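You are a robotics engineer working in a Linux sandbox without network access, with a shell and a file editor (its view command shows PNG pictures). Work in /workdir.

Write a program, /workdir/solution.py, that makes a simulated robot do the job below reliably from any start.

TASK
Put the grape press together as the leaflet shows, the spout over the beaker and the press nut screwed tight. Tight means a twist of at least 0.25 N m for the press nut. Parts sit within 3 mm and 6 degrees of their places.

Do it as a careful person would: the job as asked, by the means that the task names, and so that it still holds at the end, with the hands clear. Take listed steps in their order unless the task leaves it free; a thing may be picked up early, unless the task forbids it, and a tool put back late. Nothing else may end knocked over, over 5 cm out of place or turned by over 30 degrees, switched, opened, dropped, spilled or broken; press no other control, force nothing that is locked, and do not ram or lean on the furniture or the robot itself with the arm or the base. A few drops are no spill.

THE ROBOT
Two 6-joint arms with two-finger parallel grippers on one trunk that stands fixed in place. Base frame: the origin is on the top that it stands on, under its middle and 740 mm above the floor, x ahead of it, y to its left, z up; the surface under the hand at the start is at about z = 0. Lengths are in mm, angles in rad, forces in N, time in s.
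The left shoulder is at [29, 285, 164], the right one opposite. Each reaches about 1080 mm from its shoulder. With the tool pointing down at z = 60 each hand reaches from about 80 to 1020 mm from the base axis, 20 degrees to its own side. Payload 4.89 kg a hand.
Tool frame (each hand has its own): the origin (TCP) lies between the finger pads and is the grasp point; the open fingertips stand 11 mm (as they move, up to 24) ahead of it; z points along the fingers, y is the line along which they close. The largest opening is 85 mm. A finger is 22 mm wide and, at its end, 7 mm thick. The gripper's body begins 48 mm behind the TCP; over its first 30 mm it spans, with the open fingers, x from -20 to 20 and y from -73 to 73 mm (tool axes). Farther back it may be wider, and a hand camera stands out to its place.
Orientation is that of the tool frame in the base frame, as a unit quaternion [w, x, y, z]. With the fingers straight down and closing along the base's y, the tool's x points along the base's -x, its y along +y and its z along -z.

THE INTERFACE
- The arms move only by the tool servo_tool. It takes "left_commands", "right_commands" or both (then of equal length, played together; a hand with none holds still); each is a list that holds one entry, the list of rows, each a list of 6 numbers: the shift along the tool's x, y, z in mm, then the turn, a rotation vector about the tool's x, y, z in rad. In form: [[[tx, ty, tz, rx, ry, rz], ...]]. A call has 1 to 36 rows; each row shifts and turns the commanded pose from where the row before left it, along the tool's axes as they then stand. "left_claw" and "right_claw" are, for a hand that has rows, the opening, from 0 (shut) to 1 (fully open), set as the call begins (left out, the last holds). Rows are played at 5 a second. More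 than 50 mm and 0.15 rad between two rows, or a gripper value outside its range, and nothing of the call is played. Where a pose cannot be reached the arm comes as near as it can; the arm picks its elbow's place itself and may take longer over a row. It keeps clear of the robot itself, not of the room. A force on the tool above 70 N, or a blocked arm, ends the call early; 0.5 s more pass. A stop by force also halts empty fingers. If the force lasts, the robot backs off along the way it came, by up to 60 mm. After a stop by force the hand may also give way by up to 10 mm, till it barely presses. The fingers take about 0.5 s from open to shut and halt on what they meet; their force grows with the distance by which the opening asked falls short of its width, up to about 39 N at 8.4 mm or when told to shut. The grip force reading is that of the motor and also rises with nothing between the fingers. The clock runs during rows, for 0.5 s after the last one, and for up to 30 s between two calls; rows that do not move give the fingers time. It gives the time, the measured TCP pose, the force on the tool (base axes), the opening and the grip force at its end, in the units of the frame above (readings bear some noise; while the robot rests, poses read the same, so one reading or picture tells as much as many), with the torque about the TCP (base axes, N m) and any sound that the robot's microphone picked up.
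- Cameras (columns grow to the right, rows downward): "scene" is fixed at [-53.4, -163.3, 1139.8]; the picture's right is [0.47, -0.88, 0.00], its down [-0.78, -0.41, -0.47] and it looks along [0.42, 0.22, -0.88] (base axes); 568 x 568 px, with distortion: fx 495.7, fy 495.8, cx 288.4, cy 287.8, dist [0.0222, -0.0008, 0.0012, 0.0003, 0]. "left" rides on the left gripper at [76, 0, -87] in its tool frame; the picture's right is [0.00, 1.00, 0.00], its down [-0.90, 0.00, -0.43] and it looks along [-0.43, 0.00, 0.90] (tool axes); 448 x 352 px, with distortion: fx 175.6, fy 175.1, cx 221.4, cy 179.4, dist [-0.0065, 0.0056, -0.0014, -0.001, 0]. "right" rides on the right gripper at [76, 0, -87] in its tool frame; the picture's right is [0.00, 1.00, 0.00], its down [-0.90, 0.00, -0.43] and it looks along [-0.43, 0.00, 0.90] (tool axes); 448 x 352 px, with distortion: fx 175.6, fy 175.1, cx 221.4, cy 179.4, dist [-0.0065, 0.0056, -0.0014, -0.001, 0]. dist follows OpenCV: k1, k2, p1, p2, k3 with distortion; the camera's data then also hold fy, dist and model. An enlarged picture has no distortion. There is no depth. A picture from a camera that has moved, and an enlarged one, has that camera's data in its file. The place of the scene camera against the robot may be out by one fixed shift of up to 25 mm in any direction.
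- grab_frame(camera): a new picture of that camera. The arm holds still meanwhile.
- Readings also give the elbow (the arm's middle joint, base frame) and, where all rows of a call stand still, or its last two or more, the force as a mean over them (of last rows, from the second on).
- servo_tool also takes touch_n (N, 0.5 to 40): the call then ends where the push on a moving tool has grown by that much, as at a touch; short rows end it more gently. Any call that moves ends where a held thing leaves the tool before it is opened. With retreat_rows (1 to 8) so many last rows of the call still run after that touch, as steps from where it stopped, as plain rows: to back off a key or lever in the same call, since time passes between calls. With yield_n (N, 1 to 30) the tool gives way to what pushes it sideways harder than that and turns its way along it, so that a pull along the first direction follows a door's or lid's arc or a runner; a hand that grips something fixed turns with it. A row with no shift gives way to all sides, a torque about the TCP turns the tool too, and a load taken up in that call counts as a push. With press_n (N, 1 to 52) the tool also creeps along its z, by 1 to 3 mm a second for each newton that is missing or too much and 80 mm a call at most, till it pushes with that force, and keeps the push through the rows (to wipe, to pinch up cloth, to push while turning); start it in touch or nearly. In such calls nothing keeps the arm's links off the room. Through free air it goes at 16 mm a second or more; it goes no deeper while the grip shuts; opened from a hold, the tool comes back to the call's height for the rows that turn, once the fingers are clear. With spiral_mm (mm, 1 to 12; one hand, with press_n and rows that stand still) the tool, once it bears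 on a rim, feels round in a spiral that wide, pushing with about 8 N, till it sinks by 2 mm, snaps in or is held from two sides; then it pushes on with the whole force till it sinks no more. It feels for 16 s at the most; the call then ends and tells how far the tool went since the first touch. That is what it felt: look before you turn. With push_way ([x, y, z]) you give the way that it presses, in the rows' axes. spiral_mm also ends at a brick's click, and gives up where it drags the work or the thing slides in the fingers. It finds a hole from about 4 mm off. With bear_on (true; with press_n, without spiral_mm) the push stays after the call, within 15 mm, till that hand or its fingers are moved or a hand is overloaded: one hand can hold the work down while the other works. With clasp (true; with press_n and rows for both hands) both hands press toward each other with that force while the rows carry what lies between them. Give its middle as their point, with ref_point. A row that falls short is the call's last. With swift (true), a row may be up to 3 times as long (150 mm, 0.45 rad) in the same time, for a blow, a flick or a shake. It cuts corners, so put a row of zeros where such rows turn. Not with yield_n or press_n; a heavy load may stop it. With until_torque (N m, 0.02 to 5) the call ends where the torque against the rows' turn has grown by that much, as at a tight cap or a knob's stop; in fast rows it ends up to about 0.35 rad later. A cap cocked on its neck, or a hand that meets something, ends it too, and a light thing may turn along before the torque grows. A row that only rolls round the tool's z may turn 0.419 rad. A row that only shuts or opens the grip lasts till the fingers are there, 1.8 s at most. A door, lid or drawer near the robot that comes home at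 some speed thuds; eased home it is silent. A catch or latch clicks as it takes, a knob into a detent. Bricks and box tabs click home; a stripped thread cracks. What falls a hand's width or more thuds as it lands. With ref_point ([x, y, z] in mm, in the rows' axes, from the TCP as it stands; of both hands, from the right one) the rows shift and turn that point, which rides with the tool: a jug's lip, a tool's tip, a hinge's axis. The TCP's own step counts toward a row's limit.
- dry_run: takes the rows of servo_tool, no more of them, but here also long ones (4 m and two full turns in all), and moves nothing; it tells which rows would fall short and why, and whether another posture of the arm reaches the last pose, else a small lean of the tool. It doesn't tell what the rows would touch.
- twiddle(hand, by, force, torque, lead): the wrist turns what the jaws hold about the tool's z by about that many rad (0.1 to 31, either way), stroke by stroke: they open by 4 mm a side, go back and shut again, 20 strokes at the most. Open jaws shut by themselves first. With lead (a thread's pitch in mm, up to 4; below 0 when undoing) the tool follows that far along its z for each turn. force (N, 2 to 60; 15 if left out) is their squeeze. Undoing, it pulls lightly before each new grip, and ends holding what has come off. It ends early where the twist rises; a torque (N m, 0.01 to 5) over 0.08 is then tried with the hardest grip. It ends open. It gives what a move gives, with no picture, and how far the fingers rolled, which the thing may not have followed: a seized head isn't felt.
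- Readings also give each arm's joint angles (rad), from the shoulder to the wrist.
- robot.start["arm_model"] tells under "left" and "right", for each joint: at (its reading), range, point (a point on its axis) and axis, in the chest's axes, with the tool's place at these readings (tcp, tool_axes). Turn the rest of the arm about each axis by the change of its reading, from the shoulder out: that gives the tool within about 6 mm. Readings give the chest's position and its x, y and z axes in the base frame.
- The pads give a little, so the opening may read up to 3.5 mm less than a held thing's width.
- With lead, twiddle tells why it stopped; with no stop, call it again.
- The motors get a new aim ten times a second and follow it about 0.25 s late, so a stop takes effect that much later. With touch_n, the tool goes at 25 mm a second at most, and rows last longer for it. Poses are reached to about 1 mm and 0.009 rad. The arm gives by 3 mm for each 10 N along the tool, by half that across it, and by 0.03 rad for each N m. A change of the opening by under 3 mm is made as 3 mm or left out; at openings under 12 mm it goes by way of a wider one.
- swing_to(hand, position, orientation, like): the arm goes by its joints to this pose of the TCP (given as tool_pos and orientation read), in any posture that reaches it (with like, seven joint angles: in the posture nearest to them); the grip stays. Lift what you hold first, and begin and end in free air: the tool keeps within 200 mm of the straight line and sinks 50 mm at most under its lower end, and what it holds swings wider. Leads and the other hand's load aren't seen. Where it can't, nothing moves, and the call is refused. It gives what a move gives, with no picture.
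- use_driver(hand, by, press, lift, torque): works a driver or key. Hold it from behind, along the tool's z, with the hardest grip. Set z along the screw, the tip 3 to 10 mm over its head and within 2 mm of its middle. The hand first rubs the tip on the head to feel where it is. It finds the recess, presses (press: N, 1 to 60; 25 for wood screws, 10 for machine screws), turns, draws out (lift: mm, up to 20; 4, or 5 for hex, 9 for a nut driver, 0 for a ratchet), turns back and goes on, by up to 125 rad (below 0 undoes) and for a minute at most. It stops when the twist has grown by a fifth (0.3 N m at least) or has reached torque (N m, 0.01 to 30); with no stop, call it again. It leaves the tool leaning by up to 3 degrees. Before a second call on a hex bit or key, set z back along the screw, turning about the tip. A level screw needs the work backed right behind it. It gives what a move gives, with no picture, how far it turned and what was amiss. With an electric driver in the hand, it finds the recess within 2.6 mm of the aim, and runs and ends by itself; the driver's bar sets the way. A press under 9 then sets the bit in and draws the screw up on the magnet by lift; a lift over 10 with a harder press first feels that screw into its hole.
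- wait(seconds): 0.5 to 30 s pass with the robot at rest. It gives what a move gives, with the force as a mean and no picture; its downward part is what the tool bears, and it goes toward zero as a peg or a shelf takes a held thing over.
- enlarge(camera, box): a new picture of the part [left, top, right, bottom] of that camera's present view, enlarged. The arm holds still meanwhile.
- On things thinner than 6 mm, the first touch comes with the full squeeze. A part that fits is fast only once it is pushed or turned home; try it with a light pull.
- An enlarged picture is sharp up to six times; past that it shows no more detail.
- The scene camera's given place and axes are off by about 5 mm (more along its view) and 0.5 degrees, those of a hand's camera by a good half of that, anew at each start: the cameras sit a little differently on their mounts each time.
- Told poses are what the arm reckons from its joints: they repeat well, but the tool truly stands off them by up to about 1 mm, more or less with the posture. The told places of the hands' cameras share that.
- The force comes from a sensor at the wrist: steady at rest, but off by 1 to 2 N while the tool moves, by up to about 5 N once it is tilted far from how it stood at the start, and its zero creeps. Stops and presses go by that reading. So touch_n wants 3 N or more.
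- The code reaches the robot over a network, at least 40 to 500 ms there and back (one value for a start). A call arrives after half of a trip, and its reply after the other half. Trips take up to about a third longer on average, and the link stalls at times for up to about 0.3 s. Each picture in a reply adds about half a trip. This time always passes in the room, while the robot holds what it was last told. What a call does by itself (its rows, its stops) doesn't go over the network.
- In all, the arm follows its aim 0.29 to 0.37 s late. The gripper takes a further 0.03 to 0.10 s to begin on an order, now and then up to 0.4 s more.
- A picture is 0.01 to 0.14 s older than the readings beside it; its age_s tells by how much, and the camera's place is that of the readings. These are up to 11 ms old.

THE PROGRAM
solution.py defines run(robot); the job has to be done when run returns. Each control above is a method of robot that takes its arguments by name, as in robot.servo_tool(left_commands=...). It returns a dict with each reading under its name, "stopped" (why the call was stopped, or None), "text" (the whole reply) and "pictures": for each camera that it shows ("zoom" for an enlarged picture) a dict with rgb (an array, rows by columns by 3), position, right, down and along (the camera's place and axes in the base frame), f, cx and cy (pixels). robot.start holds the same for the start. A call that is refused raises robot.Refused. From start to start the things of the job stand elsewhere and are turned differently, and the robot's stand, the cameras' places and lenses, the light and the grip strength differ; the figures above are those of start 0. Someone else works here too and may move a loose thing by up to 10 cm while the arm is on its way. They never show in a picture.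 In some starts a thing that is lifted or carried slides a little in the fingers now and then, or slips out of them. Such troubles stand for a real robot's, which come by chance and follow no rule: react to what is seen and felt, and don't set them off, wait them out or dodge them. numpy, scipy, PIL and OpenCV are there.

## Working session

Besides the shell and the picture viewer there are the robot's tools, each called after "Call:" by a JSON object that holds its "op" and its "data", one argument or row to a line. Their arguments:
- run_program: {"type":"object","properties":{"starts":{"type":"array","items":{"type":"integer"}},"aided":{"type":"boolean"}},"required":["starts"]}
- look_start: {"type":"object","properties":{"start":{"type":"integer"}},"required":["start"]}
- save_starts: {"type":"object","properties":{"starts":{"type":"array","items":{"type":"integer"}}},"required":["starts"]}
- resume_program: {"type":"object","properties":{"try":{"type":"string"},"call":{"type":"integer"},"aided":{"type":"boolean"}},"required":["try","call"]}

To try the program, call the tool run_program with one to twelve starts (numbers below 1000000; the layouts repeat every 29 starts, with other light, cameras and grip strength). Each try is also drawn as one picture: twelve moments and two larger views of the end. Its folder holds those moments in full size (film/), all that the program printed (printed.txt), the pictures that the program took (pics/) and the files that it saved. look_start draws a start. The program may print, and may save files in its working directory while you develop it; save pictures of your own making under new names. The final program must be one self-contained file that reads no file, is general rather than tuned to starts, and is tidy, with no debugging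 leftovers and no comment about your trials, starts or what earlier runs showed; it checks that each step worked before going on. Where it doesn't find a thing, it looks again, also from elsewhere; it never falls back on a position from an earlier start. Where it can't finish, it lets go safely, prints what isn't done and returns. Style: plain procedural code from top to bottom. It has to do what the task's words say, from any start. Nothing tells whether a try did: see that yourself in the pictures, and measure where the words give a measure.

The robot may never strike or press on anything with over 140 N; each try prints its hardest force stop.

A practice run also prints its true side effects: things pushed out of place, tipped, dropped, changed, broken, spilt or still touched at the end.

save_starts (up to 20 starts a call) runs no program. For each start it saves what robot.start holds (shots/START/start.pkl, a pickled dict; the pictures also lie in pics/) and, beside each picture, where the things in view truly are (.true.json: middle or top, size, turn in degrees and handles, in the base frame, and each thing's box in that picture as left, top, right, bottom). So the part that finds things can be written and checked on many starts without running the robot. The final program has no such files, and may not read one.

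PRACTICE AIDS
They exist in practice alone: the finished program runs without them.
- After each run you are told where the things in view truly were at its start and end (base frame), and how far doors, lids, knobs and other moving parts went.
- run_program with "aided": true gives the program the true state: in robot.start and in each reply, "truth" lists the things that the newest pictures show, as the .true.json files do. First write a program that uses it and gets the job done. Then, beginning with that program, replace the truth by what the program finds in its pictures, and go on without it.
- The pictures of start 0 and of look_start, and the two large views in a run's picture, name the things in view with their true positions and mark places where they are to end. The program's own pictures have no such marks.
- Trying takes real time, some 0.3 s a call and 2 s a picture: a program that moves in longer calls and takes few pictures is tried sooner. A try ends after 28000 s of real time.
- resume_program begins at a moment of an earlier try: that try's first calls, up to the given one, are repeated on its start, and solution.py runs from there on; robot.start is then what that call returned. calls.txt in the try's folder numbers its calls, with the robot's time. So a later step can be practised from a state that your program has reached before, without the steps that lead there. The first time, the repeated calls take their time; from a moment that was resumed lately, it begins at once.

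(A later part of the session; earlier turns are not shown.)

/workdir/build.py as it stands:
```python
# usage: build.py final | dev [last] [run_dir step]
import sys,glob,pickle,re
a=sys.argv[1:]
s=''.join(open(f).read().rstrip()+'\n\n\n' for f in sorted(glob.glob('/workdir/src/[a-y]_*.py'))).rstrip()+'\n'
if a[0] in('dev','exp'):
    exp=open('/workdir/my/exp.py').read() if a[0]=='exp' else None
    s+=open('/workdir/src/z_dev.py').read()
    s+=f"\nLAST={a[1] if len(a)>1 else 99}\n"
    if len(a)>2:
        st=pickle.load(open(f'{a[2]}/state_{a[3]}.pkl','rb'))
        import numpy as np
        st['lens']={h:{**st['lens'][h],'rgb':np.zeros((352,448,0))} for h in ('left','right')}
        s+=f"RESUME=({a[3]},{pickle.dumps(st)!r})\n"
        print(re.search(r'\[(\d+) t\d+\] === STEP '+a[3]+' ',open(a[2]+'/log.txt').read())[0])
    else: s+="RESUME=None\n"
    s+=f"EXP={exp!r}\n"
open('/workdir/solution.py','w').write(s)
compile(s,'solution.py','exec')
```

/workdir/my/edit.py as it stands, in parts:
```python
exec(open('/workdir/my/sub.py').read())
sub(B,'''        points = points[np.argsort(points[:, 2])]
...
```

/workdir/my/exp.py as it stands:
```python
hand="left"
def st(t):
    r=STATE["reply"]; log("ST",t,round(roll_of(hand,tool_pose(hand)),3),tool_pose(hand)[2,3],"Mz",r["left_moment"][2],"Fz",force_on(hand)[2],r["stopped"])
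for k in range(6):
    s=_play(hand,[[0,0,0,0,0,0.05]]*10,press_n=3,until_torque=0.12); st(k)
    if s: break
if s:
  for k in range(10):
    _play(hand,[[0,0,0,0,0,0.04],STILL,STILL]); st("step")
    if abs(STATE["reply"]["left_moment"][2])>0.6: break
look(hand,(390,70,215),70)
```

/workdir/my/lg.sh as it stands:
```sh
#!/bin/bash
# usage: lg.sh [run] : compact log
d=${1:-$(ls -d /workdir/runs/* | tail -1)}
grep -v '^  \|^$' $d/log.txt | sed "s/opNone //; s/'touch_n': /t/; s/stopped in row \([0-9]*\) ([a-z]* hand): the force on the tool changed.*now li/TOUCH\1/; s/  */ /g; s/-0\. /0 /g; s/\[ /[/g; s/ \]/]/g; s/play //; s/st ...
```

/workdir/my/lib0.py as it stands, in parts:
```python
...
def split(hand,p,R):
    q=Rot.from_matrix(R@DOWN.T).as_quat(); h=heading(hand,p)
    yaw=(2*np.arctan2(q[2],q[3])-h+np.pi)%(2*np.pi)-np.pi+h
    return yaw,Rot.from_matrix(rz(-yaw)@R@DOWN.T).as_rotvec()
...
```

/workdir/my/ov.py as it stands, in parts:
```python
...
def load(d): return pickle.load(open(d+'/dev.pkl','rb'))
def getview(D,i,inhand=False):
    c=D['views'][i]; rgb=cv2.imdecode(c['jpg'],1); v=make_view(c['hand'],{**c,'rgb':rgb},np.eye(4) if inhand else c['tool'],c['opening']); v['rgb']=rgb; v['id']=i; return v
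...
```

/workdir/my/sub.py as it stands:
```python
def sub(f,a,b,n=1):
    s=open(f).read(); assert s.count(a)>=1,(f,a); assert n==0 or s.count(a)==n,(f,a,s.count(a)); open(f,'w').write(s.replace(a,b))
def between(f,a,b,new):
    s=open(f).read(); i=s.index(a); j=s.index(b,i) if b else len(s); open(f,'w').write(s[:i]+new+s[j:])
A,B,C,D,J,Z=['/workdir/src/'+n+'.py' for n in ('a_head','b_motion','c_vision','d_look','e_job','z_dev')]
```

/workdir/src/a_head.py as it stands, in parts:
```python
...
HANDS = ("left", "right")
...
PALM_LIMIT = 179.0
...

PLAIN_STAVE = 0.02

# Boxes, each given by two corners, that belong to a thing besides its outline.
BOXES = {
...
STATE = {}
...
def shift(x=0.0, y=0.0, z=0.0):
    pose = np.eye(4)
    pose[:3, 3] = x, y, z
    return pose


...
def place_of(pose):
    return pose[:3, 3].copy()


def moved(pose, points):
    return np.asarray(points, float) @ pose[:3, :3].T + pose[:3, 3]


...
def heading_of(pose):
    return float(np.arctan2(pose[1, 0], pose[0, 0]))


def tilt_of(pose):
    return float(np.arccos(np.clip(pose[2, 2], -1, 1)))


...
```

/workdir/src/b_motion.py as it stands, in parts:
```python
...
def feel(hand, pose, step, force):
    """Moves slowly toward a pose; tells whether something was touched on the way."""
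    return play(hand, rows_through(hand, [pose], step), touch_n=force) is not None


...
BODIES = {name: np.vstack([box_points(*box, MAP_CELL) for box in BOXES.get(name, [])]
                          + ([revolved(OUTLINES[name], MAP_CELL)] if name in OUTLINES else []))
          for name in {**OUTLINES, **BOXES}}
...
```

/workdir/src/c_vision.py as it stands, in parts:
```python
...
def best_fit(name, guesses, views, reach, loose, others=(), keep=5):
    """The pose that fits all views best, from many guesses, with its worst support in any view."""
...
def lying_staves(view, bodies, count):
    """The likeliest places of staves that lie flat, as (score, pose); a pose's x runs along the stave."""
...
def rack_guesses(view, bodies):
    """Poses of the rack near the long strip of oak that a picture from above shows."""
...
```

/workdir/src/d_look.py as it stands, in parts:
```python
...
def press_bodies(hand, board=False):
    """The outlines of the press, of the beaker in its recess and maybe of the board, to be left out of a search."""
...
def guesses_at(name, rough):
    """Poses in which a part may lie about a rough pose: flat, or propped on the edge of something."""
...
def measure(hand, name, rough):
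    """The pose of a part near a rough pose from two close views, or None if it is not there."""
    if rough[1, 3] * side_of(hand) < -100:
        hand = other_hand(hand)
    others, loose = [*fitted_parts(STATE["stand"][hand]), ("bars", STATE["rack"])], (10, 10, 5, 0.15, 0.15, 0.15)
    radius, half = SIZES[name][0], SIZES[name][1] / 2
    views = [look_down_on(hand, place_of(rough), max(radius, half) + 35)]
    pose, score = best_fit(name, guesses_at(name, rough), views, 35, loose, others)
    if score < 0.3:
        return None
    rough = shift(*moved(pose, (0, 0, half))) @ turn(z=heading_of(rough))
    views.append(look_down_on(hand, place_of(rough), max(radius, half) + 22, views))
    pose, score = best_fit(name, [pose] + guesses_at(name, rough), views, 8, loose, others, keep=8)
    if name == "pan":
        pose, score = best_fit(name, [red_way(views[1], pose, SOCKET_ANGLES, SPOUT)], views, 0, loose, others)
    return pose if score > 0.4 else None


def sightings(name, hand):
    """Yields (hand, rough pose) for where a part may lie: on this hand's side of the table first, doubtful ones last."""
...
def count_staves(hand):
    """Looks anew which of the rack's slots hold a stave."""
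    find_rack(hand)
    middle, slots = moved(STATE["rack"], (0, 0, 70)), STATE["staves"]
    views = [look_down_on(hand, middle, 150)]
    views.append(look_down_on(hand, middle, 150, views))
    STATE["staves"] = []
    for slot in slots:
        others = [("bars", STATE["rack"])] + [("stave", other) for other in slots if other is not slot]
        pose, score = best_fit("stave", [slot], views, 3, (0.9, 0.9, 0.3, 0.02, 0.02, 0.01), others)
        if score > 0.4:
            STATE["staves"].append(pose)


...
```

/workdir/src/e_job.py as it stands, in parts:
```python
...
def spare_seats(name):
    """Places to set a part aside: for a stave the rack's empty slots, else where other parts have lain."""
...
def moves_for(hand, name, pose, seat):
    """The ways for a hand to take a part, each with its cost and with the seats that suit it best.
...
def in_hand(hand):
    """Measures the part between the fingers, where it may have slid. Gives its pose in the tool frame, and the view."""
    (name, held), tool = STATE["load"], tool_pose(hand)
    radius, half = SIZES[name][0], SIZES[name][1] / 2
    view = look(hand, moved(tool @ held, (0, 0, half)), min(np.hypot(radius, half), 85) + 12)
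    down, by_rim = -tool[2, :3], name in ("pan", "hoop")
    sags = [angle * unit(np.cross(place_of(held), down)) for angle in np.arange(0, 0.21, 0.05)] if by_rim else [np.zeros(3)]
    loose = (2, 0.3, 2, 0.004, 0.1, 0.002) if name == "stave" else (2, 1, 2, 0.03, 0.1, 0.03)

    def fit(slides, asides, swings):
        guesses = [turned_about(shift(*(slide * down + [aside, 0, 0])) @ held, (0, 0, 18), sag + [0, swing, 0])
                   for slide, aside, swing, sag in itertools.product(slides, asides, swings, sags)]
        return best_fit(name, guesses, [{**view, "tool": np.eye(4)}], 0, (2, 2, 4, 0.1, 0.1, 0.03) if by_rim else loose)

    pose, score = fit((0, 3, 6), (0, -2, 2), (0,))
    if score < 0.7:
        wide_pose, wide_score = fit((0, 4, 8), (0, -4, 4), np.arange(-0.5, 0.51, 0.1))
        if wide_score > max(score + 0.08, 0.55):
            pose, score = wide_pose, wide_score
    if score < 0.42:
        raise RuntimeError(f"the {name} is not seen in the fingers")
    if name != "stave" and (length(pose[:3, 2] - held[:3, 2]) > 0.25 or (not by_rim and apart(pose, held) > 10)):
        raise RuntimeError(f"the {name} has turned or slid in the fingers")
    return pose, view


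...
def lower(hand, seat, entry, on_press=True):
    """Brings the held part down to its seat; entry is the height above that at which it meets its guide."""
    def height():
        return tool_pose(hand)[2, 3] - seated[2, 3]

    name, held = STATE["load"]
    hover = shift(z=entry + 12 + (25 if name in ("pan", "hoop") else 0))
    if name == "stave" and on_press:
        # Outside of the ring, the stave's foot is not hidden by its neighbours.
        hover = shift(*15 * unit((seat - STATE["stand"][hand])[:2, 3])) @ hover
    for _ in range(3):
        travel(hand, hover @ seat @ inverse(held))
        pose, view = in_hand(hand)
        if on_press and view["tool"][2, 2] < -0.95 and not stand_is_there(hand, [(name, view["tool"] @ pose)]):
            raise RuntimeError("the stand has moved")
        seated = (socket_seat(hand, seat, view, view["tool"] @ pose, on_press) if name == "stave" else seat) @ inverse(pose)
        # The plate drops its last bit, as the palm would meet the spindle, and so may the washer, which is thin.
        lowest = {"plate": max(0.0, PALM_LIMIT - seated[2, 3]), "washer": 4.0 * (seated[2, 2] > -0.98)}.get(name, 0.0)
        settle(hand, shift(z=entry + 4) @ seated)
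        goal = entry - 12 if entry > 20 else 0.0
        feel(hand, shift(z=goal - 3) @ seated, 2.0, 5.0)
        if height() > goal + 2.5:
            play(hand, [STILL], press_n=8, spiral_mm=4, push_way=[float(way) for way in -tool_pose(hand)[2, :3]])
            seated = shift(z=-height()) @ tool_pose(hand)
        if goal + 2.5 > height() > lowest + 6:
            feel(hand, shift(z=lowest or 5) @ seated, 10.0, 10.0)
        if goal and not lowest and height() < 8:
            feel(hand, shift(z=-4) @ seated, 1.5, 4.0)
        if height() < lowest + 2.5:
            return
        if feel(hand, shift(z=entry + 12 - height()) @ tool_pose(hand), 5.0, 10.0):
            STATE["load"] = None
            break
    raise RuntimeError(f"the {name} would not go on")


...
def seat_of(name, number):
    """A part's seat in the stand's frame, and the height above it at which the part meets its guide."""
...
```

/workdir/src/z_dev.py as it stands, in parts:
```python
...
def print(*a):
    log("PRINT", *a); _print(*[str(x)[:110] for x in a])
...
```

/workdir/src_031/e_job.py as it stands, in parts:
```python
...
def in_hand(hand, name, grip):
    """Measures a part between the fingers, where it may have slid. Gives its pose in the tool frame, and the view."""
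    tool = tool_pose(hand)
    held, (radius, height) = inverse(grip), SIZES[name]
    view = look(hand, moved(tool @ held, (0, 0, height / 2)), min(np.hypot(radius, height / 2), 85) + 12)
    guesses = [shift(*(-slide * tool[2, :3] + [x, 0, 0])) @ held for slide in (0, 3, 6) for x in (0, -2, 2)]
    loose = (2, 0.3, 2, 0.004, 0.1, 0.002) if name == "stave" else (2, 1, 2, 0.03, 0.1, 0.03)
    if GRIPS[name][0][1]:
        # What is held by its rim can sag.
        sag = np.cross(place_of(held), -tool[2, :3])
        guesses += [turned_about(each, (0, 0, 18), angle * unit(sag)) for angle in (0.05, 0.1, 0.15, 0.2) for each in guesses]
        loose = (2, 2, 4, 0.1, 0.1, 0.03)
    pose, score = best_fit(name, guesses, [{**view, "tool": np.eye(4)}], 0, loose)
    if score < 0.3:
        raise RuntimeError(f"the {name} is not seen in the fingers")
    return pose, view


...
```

```bash
cd /workdir && cat > my/t2.py <<'E'
exec(open('/workdir/my/ov.py').read().split("if __name__")[0])
import time
def state(run,k):
    STATE.clear(); STATE.update(load=None,taken=None,vacated=[],tried=[]); STATE.update(pickle.load(open(f'runs/{run}/state_{k}.pkl','rb')))
for run,k,name in (('031_start69',16,'block'),('031_start75',18,'washer'),('031_start80',19,'nut'),('031_start86',19,'nut'),('031_start77',14,'hoop'),('031_start72',1,'beaker'),('031_start72',2,'pan'),('031_start72',3,'strainer'),('031_start72',4,'stave'),('031_start72',14,'hoop'),('031_start72',15,'plate')):
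    D=load('runs/'+run); state(run,k)
    fits=[F for F in D['fits'] if F['name']==name and len(F['views'])==2 and F['score']>0.5 and (F['pose'][2,3]<40)]
    pose=STATE['staves'][0] if name=='stave' else fits[0 if name in('block','beaker') else -1]['pose']
    STATE['vacated']=[shift(*F['pose'][:2,3],14) for F in D['fits'] if F['name'] in('beaker','pan','strainer','plate') and F['name']!=name and len(F['views'])==2 and abs(F['pose'][2,3]-14)<3 and F['score']>0.5 and F['pose'][2,3]<15.5][:4] if k>3 else []
    seat,_=seat_of(name,0); t=time.time()
    print(run,name,place_of(pose),round(np.degrees(tilt_of(pose))),len(spare_seats(name)))
    for hand in HANDS:
        for goal in (seat,None):
            ms=sorted(moves_for(hand,name,pose,goal),key=lambda m:m['cost'])
            print('   ',hand,'direct' if goal is not None else 'stopgap',sum(m['cost']<20 for m in ms),' '.join(f"c{m['cost']:.1f} z{(m['pose']@m['grip'])[:2,2]}" for m in ms[:2]))
    print('    cpu',round(time.time()-t,1))
E
python3 my/t2.py
```

```text
031_start69 block [ 141.56 -295.35   13.24] 30 4
    left direct 19 c3.5 z[ 0.25 -0.38] c3.5 z[ 0.37 -0.22]
    left stopgap 26 c9.0 z[ 0.13 -0.53] c9.1 z[ 0.13 -0.53]
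    right direct 0 c20.6 z[ 0.49 -0.01] c20.6 z[ 0.49 -0.01]
    right stopgap 16 c10.8 z[-0.14 -0.53] c11.0 z[-0.29 -0.62]
    cpu 0.7
031_start75 washer [202.85 361.97  22.64] 1 4
    left direct 23 c2.8 z[-0.51  0.15] c2.9 z[-0.37  0.38]
    left stopgap 0 
    right direct 38 c2.8 z[-0.01  0.01] c2.8 z[-0.01  0.01]
    right stopgap 0 
    cpu 0.4
031_start80 nut [300.49 206.85  13.96] 0 3
    left direct 4 c3.6 z[-0.39 -0.19] c4.7 z[-0.71 -0.33]
    left stopgap 2 c10.7 z[-0.39 -0.  ] c14.8 z[-0.39 -0.  ]
    right direct 10 c4.7 z[-0.39 -0.19] c5.7 z[ 0.71 -0.34]
    right stopgap 2 c11.9 z[-0.39 -0.  ] c11.9 z[-0.39 -0.  ]
    cpu 0.5
031_start86 nut [318.68 263.44  13.73] 1 4
    left direct 13 c2.4 z[-0.   -0.02] c2.4 z[-0.   -0.02]
    left stopgap 5 c6.2 z[-0.   -0.02] c6.8 z[-0.39 -0.05]
    right direct 18 c3.0 z[-0.   -0.02] c3.1 z[-0.   -0.02]
    right stopgap 10 c7.6 z[-0.   -0.02] c7.7 z[-0.   -0.02]
    cpu 0.6
031_start77 hoop [219.51 477.     9.43] 9 4
    left direct 42 c2.3 z[-0.31 -0.36] c2.3 z[-0.52 -0.12]
    left stopgap 43 c7.8 z[-0.76  0.11] c7.8 z[-0.78 -0.1 ]
    right direct 33 c4.1 z[0.2  0.37] c4.1 z[0.07 0.38]
    right stopgap 43 c8.6 z[0.22 0.11] c8.6 z[ 0.34 -0.03]
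    cpu 0.7
031_start72 beaker [493.26 246.44  14.12] 1 0
    left direct 128 c2.4 z[0.29 0.02] c2.5 z[ 0.28 -0.06]
    left stopgap 0 
    right direct 90 c3.7 z[ 0.28 -0.06] c4.0 z[ 0.25 -0.13]
    right stopgap 0 
    cpu 0.4
031_start72 pan [420.77 424.33  13.52] 1 0
    left direct 15 c2.3 z[0.   0.02] c2.3 z[0.   0.02]
    left stopgap 0 
    right direct 5 c3.0 z[0.   0.02] c4.7 z[0.   0.02]
    right stopgap 0 
    cpu 0.1
031_start72 strainer [ 312.1  -115.64   14.83] 0 0
    left direct 25 c3.4 z[ 0.36 -0.53] c3.4 z[ 0.49 -0.42]
    left stopgap 0 
    right direct 18 c2.9 z[ 0.63 -0.12] c2.9 z[ 0.58 -0.28]
    right stopgap 0 
    cpu 0.2
031_start72 stave [ 483.81 -310.77   13.72] 0 0
    left direct 2 c4.3 z[-0. -0.] c4.5 z[-0. -0.]
    left stopgap 0 
    right direct 2 c2.8 z[-0. -0.] c2.8 z[-0. -0.]
    right stopgap 0 
    cpu 0.1
031_start72 hoop [206.03 429.11  15.43] 1 4
    left direct 61 c2.1 z[-0.43 -0.41] c2.1 z[-0.6   0.01]
    left stopgap 40 c8.0 z[-0.5   0.52] c8.1 z[-0.81  0.23]
    right direct 34 c3.9 z[0.13 0.47] c4.1 z[-0.23  0.43]
    right stopgap 80 c8.2 z[0.   0.01] c8.3 z[0.   0.01]
    cpu 0.7
031_start72 plate [ 350.83 -303.26   13.11] 0 4
    left direct 22 c2.6 z[-0. -0.] c2.6 z[-0. -0.]
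    left stopgap 69 c8.4 z[ 0.24 -0.31] c8.4 z[ 0.15 -0.36]
    right direct 22 c1.1 z[-0. -0.] c1.1 z[-0. -0.]
    right stopgap 69 c7.0 z[ 0.15 -0.36] c7.1 z[ 0.05 -0.39]
    cpu 0.5
```

```bash
cd /workdir && cat > my/t3.py <<'E'
exec(open('/workdir/my/ov.py').read().split("if __name__")[0])
import time
def state(run,k):
    STATE.clear(); STATE.update(load=None,taken=None,vacated=[],tried=[]); STATE.update(pickle.load(open(f'runs/{run}/state_{k}.pkl','rb')))
D=load('runs/031_start81'); state('031_start81',11)
print(len(STATE['staves']),STATE['rack'][:3,3])
for i in (115,26):
    v=getview(D,i); t=time.time()
    for st in (STATE['staves'],[]):
        f=lying_staves(v,press_bodies('right')+[moved(s,BODIES['stave']) for s in st],4)
        print(i,[(round(s,2),place_of(p)[:2],round(np.degrees(heading_of(p)))) for s,p in f],time.time()-t)
    g=rack_guesses(v,press_bodies('right',True))
    for n in ('rack','bars'):
        p,s=best_fit(n,g,[v],35,(15, 15, 0.5, 0.002, 0.002, 0.1),keep=3); print(n,s,place_of(p),np.degrees(heading_of(p)))
v=getview(D,115); r=lying_staves(v,press_bodies('right'),1)[0][1]; t=time.time()
p,s=best_fit('stave',guesses_at('stave',r),[v],35,(10,10,5,.15,.15,.15),[('bars',STATE['rack'])]); print(s,p,time.time()-t)
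for hand in HANDS:
  for st in (STATE['staves'],[]):
    STATE['staves']=st
    ms=sorted(moves_for(hand,'stave',p,None),key=lambda m:m['cost'])
    print('   ',hand,sum(m['cost']<20 for m in ms),' '.join(f"c{m['cost']:.1f} w{m['width']} z{(m['pose']@m['grip'])[:3,2]} put{(m['seats'][0]@m['grip'])[:3,2]}" for m in ms[:2]),time.time()-t)
E
python3 my/t3.py
```

```text
2 [ 478.08 -253.56   13.36]
115 [(5.9, array([ 472.75, -177.05]), 160), (1.55, array([168.75,  58.95]), 176), (1.52, array([ 506.75, -343.05]), 92), (1.51, array([ 486.75, -273.05]), 156)] 1.8041024208068848
115 [(6.4, array([ 472.75, -177.05]), 160), (1.55, array([168.75,  58.95]), 176), (1.52, array([ 506.75, -343.05]), 92), (1.51, array([ 486.75, -273.05]), 156)] 3.494638442993164
rack 0.4817949092191908 [ 477.12 -252.66   13.67] 92.09385782158238
bars 0.737884315500934 [ 476.95 -252.86   13.93] 92.06592189701013
26 [(8.35, array([ 575.36, -556.9 ]), 0), (6.62, array([347.36, -64.9 ]), 0), (1.67, array([ 501.36, -160.9 ]), 104), (1.36, array([ 459.36, -294.9 ]), 92)] 1.7612731456756592
26 [(8.35, array([ 575.36, -556.9 ]), 0), (6.62, array([347.36, -64.9 ]), 0), (2.14, array([ 447.36, -158.9 ]), 100), (1.67, array([ 501.36, -160.9 ]), 104)] 3.5539724826812744
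rack 0.7466412774982936 [ 478.08 -253.56   13.36] 91.96724799465557
bars 0.5844637340858349 [ 477.46 -253.11   14.  ] 91.75242435846083
0.6721829351466465 [[  -0.32   -0.26   -0.91  523.73]
 [  -0.92   -0.15    0.37 -194.86]
 [  -0.23    0.95   -0.19   30.11]
 [   0.      0.      0.      1.  ]] 0.7236237525939941
    left 0 c28.9 w26.0 z[ 0.53 -0.38  0.76] put[ 0.64  0.02 -0.77] c28.9 w9.0 z[ 0.71 -0.69  0.09] put[ 0.01 -0.39 -0.92] 0.7933781147003174
    left 0 c28.8 w9.0 z[ 0.71 -0.69  0.09] put[ 0.01 -0.39 -0.92] c28.9 w26.0 z[ 0.53 -0.38  0.76] put[ 0.64  0.02 -0.77] 0.8704309463500977
    right 0 c28.1 w26.0 z[ 0.53 -0.38  0.76] put[ 0.64  0.02 -0.77] c28.2 w9.0 z[0.96 0.02 0.27] put[-0.02  0.39 -0.92] 0.9484043121337891
    right 0 c28.1 w26.0 z[ 0.53 -0.38  0.76] put[ 0.64  0.02 -0.77] c28.2 w9.0 z[0.96 0.02 0.27] put[-0.02  0.39 -0.92] 1.0267181396484375
```

```bash
cd /workdir && python3 - <<'E'
exec(open('/workdir/my/sub.py').read())
sub(A,"\nPLAIN_STAVE = 0.02\n","# The score of a plain sighting of a stave that lies flat.\nPLAIN_STAVE = 0.07\n")
sub(D,"    return pose if score > 0.4 else None\n\n\ndef sightings",'    return pose if score > (0.55 if name == "stave" else 0.4) else None\n\n\ndef sightings')
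E
sed -n '/^LOOKS/,/^# Boxes/p' src/a_head.py | tail -8; python3 build.py dev 15 runs/031_start81 13
```

```text
    "block": (0.06, 32, [("walnut", 9, 21, 32), ("hole", 0, 6, 32), ("not walnut", 36, 46, 25)]),
    "washer": (0.25, 25, [("brass", 9, 17, 25), ("not brass", 25, 32, 25)]),
    "nut": (0.2, 36, [("red", 8, 14, 36), ("not red", 24, 40, 30), ("not red", 0, 4, 36)]),
}
# The score of a plain sighting of a stave that lies flat.
PLAIN_STAVE = 0.07

# Boxes, each given by two corners, that belong to a thing besides its outline.
[530 t741] === STEP 13 
```

Call:
{"op": "resume_program", "data": {
  "try": "031_start81",
  "call": 530
}}

```text
start 81: the program ran to its end; ended at 1116 s after 198 calls; force stops 0; side effects: none; picture: runs/032_start81/film.png
truly, at the start (base frame, mm): press stand middle [348.0, 27.0, 112.0], turned -89.0 degrees; juice pan middle [426.0, 404.0, 27.0], turned 11.0 degrees; top hoop middle [223.0, 467.0, 18.0], turned -79.0 degrees; enamel beaker middle [449.0, 208.0, 38.0], turned -101.0 degrees; thrust washer middle [237.0, 260.0, 25.0], turned -91.0 degrees; stave middle [448.0, -142.0, 64.0], turned -88.0 degrees; stave middle [450.0, -198.0, 64.0], turned -88.0 degrees; stave middle [451.0, -254.0, 64.0], turned -88.0 degrees; stave middle [453.0, -310.0, 64.0], turned -88.0 degrees; stave middle [455.0, -366.0, 64.0], turned -88.0 degrees; stave middle [503.0, -140.0, 64.0], turned -88.0 degrees; stave middle [505.0, -196.0, 64.0], turned -88.0 degrees; stave middle [506.0, -252.0, 64.0], turned -88.0 degrees; stave middle [508.0, -308.0, 64.0], turned -88.0 degrees; stave middle [510.0, -364.0, 64.0], turned -88.0 degrees; strainer disc middle [210.0, -179.0, 23.0], turned -106.0 degrees
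truly, at the end (base frame, mm): press stand middle [259.0, 2.0, 112.0], turned -87.0 degrees; juice pan middle [285.0, 3.0, 87.0], turned -87.0 degrees; top hoop middle [299.0, 5.0, 173.0], turned -126.0 degrees; enamel beaker middle [173.0, -2.0, 39.0], turned -86.0 degrees; thrust washer middle [237.0, 260.0, 25.0], turned -91.0 degrees; stave middle [280.0, 52.0, 129.0], turned -159.0 degrees; stave middle [313.0, 55.0, 129.0], turned 165.0 degrees; stave middle [340.0, 38.0, 129.0], turned -50.0 degrees; stave middle [255.0, 32.0, 129.0], turned -123.0 degrees; stave middle [352.0, 7.0, 129.0], turned 93.0 degrees; stave middle [342.0, -23.0, 129.0], turned -123.0 degrees; stave middle [318.0, -43.0, 129.0], turned -159.0 degrees; stave middle [287.0, -45.0, 129.0], turned 165.0 degrees; stave middle [259.0, -30.0, 129.0], turned 130.0 degrees; stave middle [247.0, 1.0, 129.0], turned 95.0 degrees; strainer disc middle [299.0, 4.0, 92.0], turned -18.0 degrees
hoop: the hoop would not go on
```

```bash
cd /workdir && my/lg.sh runs/032_start81 | cut -c1-190 | grep -v "settle\|stand v"
```

```text
[0 t741] === STEP 13 stave 9
[2 t744] fit#0 rack v[0] s0.43 [477.4 -253. 13.8] tilt0.1 d[-11.8 0.3 -0.2] rv[-0.1 0. 10.2]
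[2 t744] fit#1 bars v[0] s0.88 [477.8 -253.4 13.4] tilt0.2 d[-12.2 -0.2 -0.6] rv[0.2 0 9.9]
[8 t749] fit#2 stave v[1, 2] s0.34 [510. -364. 13.4] tilt3.1 d[0.4 -0.9 0.2] rv[-2.5 -2. 0.5]
[8 t749] fit#3 stave v[1, 2] s0.26 [505. -310.1 13.5] tilt2.8 d[-1.6 2.3 0.3] rv[1. -2.5 -0.2]
[8 t749] fit#4 stave v[1, 2] s0.29 [512. -252.9 13.3] tilt3.5 d[-0.7 -6.7 0.] rv[-3.7 -0.5 0.2]
[8 t749] fit#5 stave v[1, 2] s0.24 [501.1 -196.9 13.5] tilt2.8 d[-0.3 2.4 0.2] rv[1.2 -2.4 -0.3]
[8 t749] fit#6 stave v[1, 2] s0.06 [501.4 -136.9 13.5] tilt2.5 d[3.7 0. 0.1] rv[-2.7 0.3 -0.1]
[8 t749] fit#7 stave v[1, 2] s0.27 [455.8 -366.9 13.5] tilt1.6 d[-0.7 -1.7 0.1] rv[-0.1 -1.5 -0.1]
[8 t749] fit#8 stave v[1, 2] s0.27 [456.6 -314. 13.7] tilt2.2 d[-3.8 -4.3 0.2] rv[-1.6 -1.7 0.4]
[8 t749] fit#9 stave v[1, 2] s0.17 [444.1 -256.2 13.7] tilt4.0 d[-1.6 6.3 0.2] rv[3.8 0.8 0]
[8 t749] fit#10 stave v[1, 2] s0.16 [451. -196.1 13.6] tilt1.4 d[2.1 -2.7 0.1] rv[-1.2 -0.9 0.2]
[8 t749] fit#11 stave v[1, 2] s0.21 [447.1 -138.8 13.7] tilt3.1 d[3.5 -0.6 0.2] rv[2.8 0.4 0.1]
[10 t754] loose v3 blo6.8(351,-320) was3.9(237,260) pla2.2(363,-190) blo2.1(393,-432) nut1.9(317,188) hoo1.8(223,466)
[10 t754] sight stave right [472.9 -174.2 30.]
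[13 t759] fit#12 stave v[4] s0.75 [499.5 -187.3 43.5] tilt122.7 d[3.3 6.5 20.5] rv[32.7 2.1 0.2]
[16 t764] fit#13 stave v[4, 5] s0.62 [519.6 -193.9 42.3] tilt94.3 d[0. -12.4 -17.1] rv[-28.5 -0.4 -1.8]
[18 t764] plan right stave STOPGAP c10.5 dry2 cpu0.3 at[429.6 -165.1 59.5] z[0.6 -0.2 -0.8] roll-2.4 strain0.0 put[422.7 -143.3 106.6] z[0.8 0. -0.5] roll0.3
[21 t774] fit#14 stave v[6] s0.62 [518.3 -193.3 39.8] tilt93.0 d[-0.2 -2.3 1.6] rv[-1.2 -0.2 0]
[25 t780] right n4 {t5.0} -> [429. -164.1 59.6] F[0.2 0.1 0.8] w36.3 g0.1 
[26 t781] right n1 op0.0 {} -> [428.9 -164.1 59.6] F[0.4 0.6 1.2] w26.1 g36.5 
[31 t792] fit#15 stave inhand v[7] s0.79 [63.4 0.7 76.5] tilt125.2 d[0.7 -6. -1.7] rv[-2.5 -0.4 0.3]
[31 t792] fit#16 bars v[7] s0.91 [477.5 -253.1 13.1] tilt0.2 d[0.3 0.3 -0.3] rv[0. 0. 0.2]
[35 t798] right n13 {t5.0} -> [420.2 -143.8 125.5] F[-1.2 0.4 1.6] w26.1 g37.6 TOUCH6
[36 t815] right n1 {'press_n': 8, 'spiral_mm': 4, 'push_way': [0.8208694991092141, 0.006884209831355865, 0.5710743148550684]} -> [419.9 -143.4 123.7] F[-2. 1.1 5.4] w26.1 g36.5 
[37 t816] right n4 {t10.0} -> [419.8 -143.3 136.8] F[-1.2 0. 0.] w26.1 g36.6 
[41 t820] fit#17 stave inhand v[8] s0.80 [62. -0.4 75.] tilt125.4 d[-0.4 -5.4 0.3] rv[-2.7 0.1 -0.1]
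[41 t820] fit#18 bars v[8] s0.92 [477.4 -253.3 13.2] tilt0.2 d[0.1 0.4 -0.2] rv[0. 0. 0.2]
[43 t824] right n13 {t5.0} -> [420.7 -143.2 124.] F[-1. 0.3 1.7] w26.1 g37.1 TOUCH6
[44 t841] right n1 {'press_n': 8, 'spiral_mm': 4, 'push_way': [0.8132696224972887, -0.005850831802592453, 0.5818576190876384]} -> [420.3 -142.4 122.1] F[-1.7 -3.9 10.9] w26.1 g36.5 
[45 t843] right n4 {t10.0} -> [420.9 -142. 134.3] F[-1.1 0.5 0.] w26.1 g36.9 
[49 t846] fit#19 stave inhand v[9] s0.75 [60.5 -0.3 74.4] tilt126.1 d[-0.3 -5.7 1.8] rv[-3.4 0.1 -0.1]
[49 t846] fit#20 bars v[9] s0.91 [477.4 -252.9 13.1] tilt0.2 d[0.5 0.4 -0.3] rv[0. 0. 0.2]
[53 t852] right n13 {t5.0} -> [421.7 -142.9 122.6] F[-0.6 0.4 1.5] w26.1 g37.1 TOUCH6
[54 t870] right n1 {'press_n': 8, 'spiral_mm': 4, 'push_way': [0.8064371667509681, -0.004254391839884519, 0.5913044869039502]} -> [421.1 -145.9 104.5] F[-1. 0. 1.3] w26.1 g36.5 stopped in ro
[55 t872] right n1 op31.1 {} -> [421.1 -145.9 104.5] F[-1. -0.1 1.] w30.8 g0.0 
[64 t881] fit#22 stave v[10, 12] s0.18 [255. 31.7 77.6] tilt1.6 d[0.3 -0.9 -0.8] rv[1. 1.2 -1.2]
[66 t885] fit#23 rack v[13] s0.46 [478. -253.6 13.] tilt0.2 d[-12.9 -4.5 -1.] rv[0.2 0 9.9]
[66 t885] fit#24 bars v[13] s0.92 [478.2 -253.4 13.4] tilt0.2 d[-12.7 -4.7 -0.6] rv[0.2 0 10.]
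[72 t890] fit#25 stave v[14, 15] s0.17 [509.8 -368.8 13.4] tilt2.3 d[-4.4 -0.1 0.2] rv[-2.4 -0.4 0.3]
[72 t890] fit#26 stave v[14, 15] s0.19 [507.1 -309.2 13.1] tilt1.7 d[-0.7 0.5 -0.1] rv[-1.1 1.5 0.4]
[72 t890] fit#27 stave v[14, 15] s0.27 [506.6 -252.9 13.3] tilt0.1 d[-0.5 -1. 0.] rv[-0.1 0.1 0.1]
[72 t890] fit#28 stave v[14, 15] s0.26 [502.6 -191. 13.4] tilt0.5 d[5.5 1. 0.1] rv[-0.7 0.2 0.2]
[72 t890] fit#29 stave v[14, 15] s0.25 [501.7 -141.8 13.5] tilt2.8 d[-1.3 0.1 0.2] rv[-2. 2.2 -0.4]
[72 t890] fit#30 stave v[14, 15] s0.27 [456.2 -369.2 13.4] tilt1.0 d[-2.9 -1.5 0.1] rv[0.5 -0.7 -0.4]
[72 t890] fit#31 stave v[14, 15] s0.23 [455.2 -309.6 13.5] tilt0.5 d[0.6 -2.6 0.1] rv[-0.7 -0.1 -0.4]
[72 t890] fit#32 stave v[14, 15] s0.19 [443.2 -255.3 13.8] tilt4.7 d[-0.7 7.5 0.3] rv[4.5 0.3 0.2]
[72 t890] fit#33 stave v[14, 15] s0.21 [449.4 -194.4 13.6] tilt1.4 d[3.9 -0.8 0.1] rv[0.9 0.8 0.4]
[72 t890] fit#34 stave v[14, 15] s0.61 [447.4 -142.7 13.7] tilt0.3 d[-0.3 -0.6 0.1] rv[0. -0.2 0.6]
[74 t890] plan right stave c2.4 dry2 cpu0.3 at[447.8 -143.1 126.7] z[0 0. -1.] roll-1.3 strain0.0 put[255.7 31.5 191.4] z[0. 0 -1.] roll-0.1
[77 t898] fit#35 stave v[16] s0.86 [448.3 -143. 13.6] tilt0.4 d[-0.3 -0.9 0] rv[0.1 0.4 0.9]
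[81 t904] right n6 {t5.0} -> [449.1 -142.8 126.3] F[0.8 -0.4 -0.1] w20.3 g0.1 
[82 t905] right n1 op0.0 {} -> [449.1 -142.8 126.4] F[1.1 -0.2 -0.1] w9.4 g37.2 
[87 t913] fit#36 stave inhand v[17] s0.90 [-0.9 0.1 112.2] tilt179.5 d[0.9 0.1 0.8] rv[0.1 -0.4 0.]
[88 t913] fit#38 pan v[17] s0.68 [300.4 3.7 73.7] tilt1.0 d[-0.6 -0.5 0.1] rv[0 0 0.6]
[92 t922] right n12 {t5.0} -> [255.7 31.4 191.5] F[0.6 -0.2 0.6] w9.0 g37.1 TOUCH12
[93 t923] right n1 op14.0 {} -> [255.7 31.5 191.3] F[0.7 -0.2 -0.2] w14.0 g0.0 
[101 t929] fit#40 stave v[19, 21] s0.63 [255.5 31.8 77.7] tilt0.1 d[0 -0.5 -0.7] rv[-0.2 0 0.6]
[101 t929] === STEP 14 hoop 0
[104 t936] loose v22 blo6.8(351,-320) was3.8(237,260) pla2.2(363,-190) blo2.1(393,-432) hoo1.8(223,464) nut1.7(315,186)
[104 t936] sight hoop left [223. 464.4 30.]
[107 t939] fit#41 hoop v[23] s0.76 [223.5 465.2 8.5] tilt7.7 d[0.5 0.8 -5.5] rv[-7.5 -1.7 3.7]
[110 t942] fit#42 hoop v[23, 24] s0.76 [223.6 465.2 9.7] tilt8.0 d[0.1 -0.2 1.2] rv[-0.3 -0.3 -4.3]
[112 t942] plan left hoop c2.3 dry2 cpu0.4 at[216.7 413.8 43.8] z[-0.7 0.1 -0.7] roll0.5 strain0.0 put[261.9 -37.6 191.1] z[-0.5 0.6 -0.7] roll-0.0
[115 t948] fit#43 hoop v[25] s0.90 [223.9 465.5 9.1] tilt8.2 d[0.3 0.4 -0.6] rv[-0.2 -0.1 0.]
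[119 t954] left n6 {t5.0} -> [216.5 413.2 44.] F[0.9 3.6 0.4] w30.4 g0.0 
[120 t955] left n1 op0.0 {} -> [216.4 413.1 44.2] F[0.2 3.9 0.9] w18.7 g36.8 
[126 t965] fit#44 hoop inhand v[26] s0.85 [-15.7 53.4 22.7] tilt134.0 d[3.5 -2.5 0] rv[-3.9 1.1 1.1]
[128 t970] left n12 {t5.0} -> [258.4 -33.1 192.7] F[1.6 1.7 0.1] w18.7 g36.6 TOUCH10
[129 t987] left n1 {'press_n': 8, 'spiral_mm': 4, 'push_way': [-0.716909967032209, -0.07210916868569806, 0.6934265404217917]} -> [257.9 -33.4 192.6] F[1.4 0.5 5.] w18.3 g37.2 
[130 t989] left n5 {t10.0} -> [257.1 -32.2 212.] F[1.4 1.3 -3.1] w18.3 g36.8 
[134 t992] fit#45 hoop inhand v[27] s0.85 [-15.9 53.6 23.4] tilt133.9 d[3.2 -2.3 -0.6] rv[-3.9 1.1 3.5]
[137 t998] left n12 {t5.0} -> [256.8 -32.9 192.5] F[1.4 0.9 0.3] w18.3 g36.9 TOUCH11
[138 t1016] left n1 {'press_n': 8, 'spiral_mm': 4, 'push_way': [-0.7191515905174701, -0.07006066504265773, 0.6913121531334259]} -> [258. -32.2 192.8] F[1.9 -0.5 5.2] w18.3 g37.0 
[139 t1017] left n5 {t10.0} -> [257.2 -31.3 212.1] F[1.9 1. -3.1] w18.3 g36.9 
[143 t1021] fit#46 hoop inhand v[28] s0.78 [-16.4 53.4 23.8] tilt134.6 d[3.2 -2.5 -1.3] rv[-3.3 1.6 3.]
[145 t1026] left n11 {t5.0} -> [258.2 -32.4 192.8] F[1.6 1.6 -0.2] w18.3 g36.6 TOUCH11
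[146 t1043] left n1 {'press_n': 8, 'spiral_mm': 4, 'push_way': [-0.7119464753068814, -0.06712004523777354, 0.6990186805982995]} -> [257.7 -32.1 193.] F[2.5 0.3 5.] w18.3 g37.2 
[147 t1045] left n5 {t10.0} -> [256.4 -31. 213.8] F[1.4 1.6 -3.1] w18.3 g37.1 
[147 t1045] PRINT hoop: the hoop would not go on
[147 t1045] RECOVER left hoop load 18.3 [256.4 -31. 213.8] from [227.5 466.5 9.1]
[148 t1046] left n1 op0.0 {} -> [256.4 -31. 213.9] F[1.6 1.8 -3.1] w18.3 g37.1 
[152 t1056] left n16 {t5.0} -> [220.7 415.5 48.4] F[1.3 2.8 -1.7] w17.6 g37.5 TOUCH14
[153 t1057] left n1 op24.6 {} -> [220.7 415.6 48.5] F[1.4 3.2 0.4] w25.4 g0.2 
[162 t1067] fit#48 hoop v[29, 31] s0.29 [297.6 7. 164.9] tilt6.5 d[0.9 -2.8 0.9] rv[-6.1 2.4 0.]
[164 t1072] loose v32 blo6.8(351,-320) was3.8(236,260) pla2.2(363,-190) blo2.1(393,-432) nut2.1(316,188) hoo1.8(230,466)
[164 t1072] sight hoop left [229.9 465.5 30.]
[167 t1075] fit#49 hoop v[33] s0.85 [230. 466.5 8.6] tilt7.2 d[0.1 1. -5.4] rv[-7. -1.8 -6.3]
[170 t1079] fit#50 hoop v[33, 34] s0.84 [230. 466.1 9.5] tilt8.1 d[0.1 -0.5 0.8] rv[-0.8 -0.3 1.2]
[172 t1079] plan left hoop c2.6 dry2 cpu0.4 at[230.3 415.4 46.3] z[-0.5 -0.1 -0.9] roll0.6 strain0.3 put[259.9 -35.2 193.4] z[-0.3 0.4 -0.9] roll-0.0
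[175 t1085] fit#51 hoop v[35] s0.91 [230.4 466.3 9.2] tilt8.3 d[0.3 0.2 -0.3] rv[-0.1 -0.2 0.]
[179 t1090] left n6 {t5.0} -> [229.7 416.1 46.] F[0.5 2.8 -0.2] w29.6 g0.1 
[180 t1092] left n1 op0.0 {} -> [229.7 416.1 45.8] F[0.5 2.8 -0.1] w17.6 g36.8 
[185 t1100] fit#52 hoop inhand v[36] s0.81 [-8.3 56. 29.4] tilt151.9 d[-0.5 1. -0.4] rv[1.2 0.6 -0.6]
[188 t1106] left n12 {t5.0} -> [260.7 -35.8 194.] F[1.8 1.8 -1.9] w17.2 g36.9 TOUCH12
[189 t1108] left n1 op24.2 {} -> [260.8 -35.8 194.] F[1.8 1.5 -0.1] w24.2 g0.0 
[198 t1116] fit#54 hoop v[37, 39] s0.83 [298.8 4.8 163.5] tilt0.2 d[-0.2 -0.5 -0.5] rv[0.1 -0.1 0.9]
[198 t1116] end; real 786 s
```

```bash
cd /workdir && python3 - <<'E'
exec(open('/workdir/my/sub.py').read())
sub(J,'''        # The plate drops its last bit, as the palm would meet the spindle, and so may the washer, which is thin.
        lowest = {"plate": max(0.0, PALM_LIMIT - seated[2, 3]), "washer": 4.0 * (seated[2, 2] > -0.98)}.get(name, 0.0)
''','''        # The plate has to drop its last bit, as the palm would meet the spindle.
        lowest = max(0.0, PALM_LIMIT - seated[2, 3]) if name == "plate" else 0.0
''')
sub(J,'''        goal = entry - 12 if entry > 20 else 0.0
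        feel(hand, shift(z=goal - 3) @ seated, 2.0, 5.0)
        if height() > goal + 2.5:''','''        feel(hand, shift(z=goal - 3) @ seated, 2.0, 5.0)
        if height() > goal + slack:''')
sub(J,"if goal + 2.5 > height() > lowest + 6:","if goal + slack > height() > lowest + 6:")
sub(J,"if height() < lowest + 2.5:","if height() < lowest + slack:")
sub(J,'''    name, held = STATE["load"]
    hover =''','''    name, held = STATE["load"]
    goal, slack = entry - 12 if entry > 20 else 0.0, 6.5 if name in ("hoop", "washer") else 2.5
    hover =''')
sub(J,'''    loose = (2, 0.3, 2, 0.004, 0.1, 0.002) if name == "stave" else (2, 1, 2, 0.03, 0.1, 0.03)
''','''    flat = name == "stave" and held[2, 2] < -0.99
    loose = (2, 0.3, 2, 0.004, 0.1, 0.002) if flat else (2, 2, 4, 0.1, 0.1, 0.03) if by_rim else (2, 1, 2, 0.03, 0.1, 0.03)
''')
sub(J,"0, (2, 2, 4, 0.1, 0.1, 0.03) if by_rim else loose)","0, loose)")
sub(D,"(0.9, 0.9, 0.3, 0.02, 0.02, 0.01), others)","(0.9, 0.9, 0.3, 0.004, 0.004, 0.005), others)")
E
python3 build.py dev
```

```text
(no output)
```

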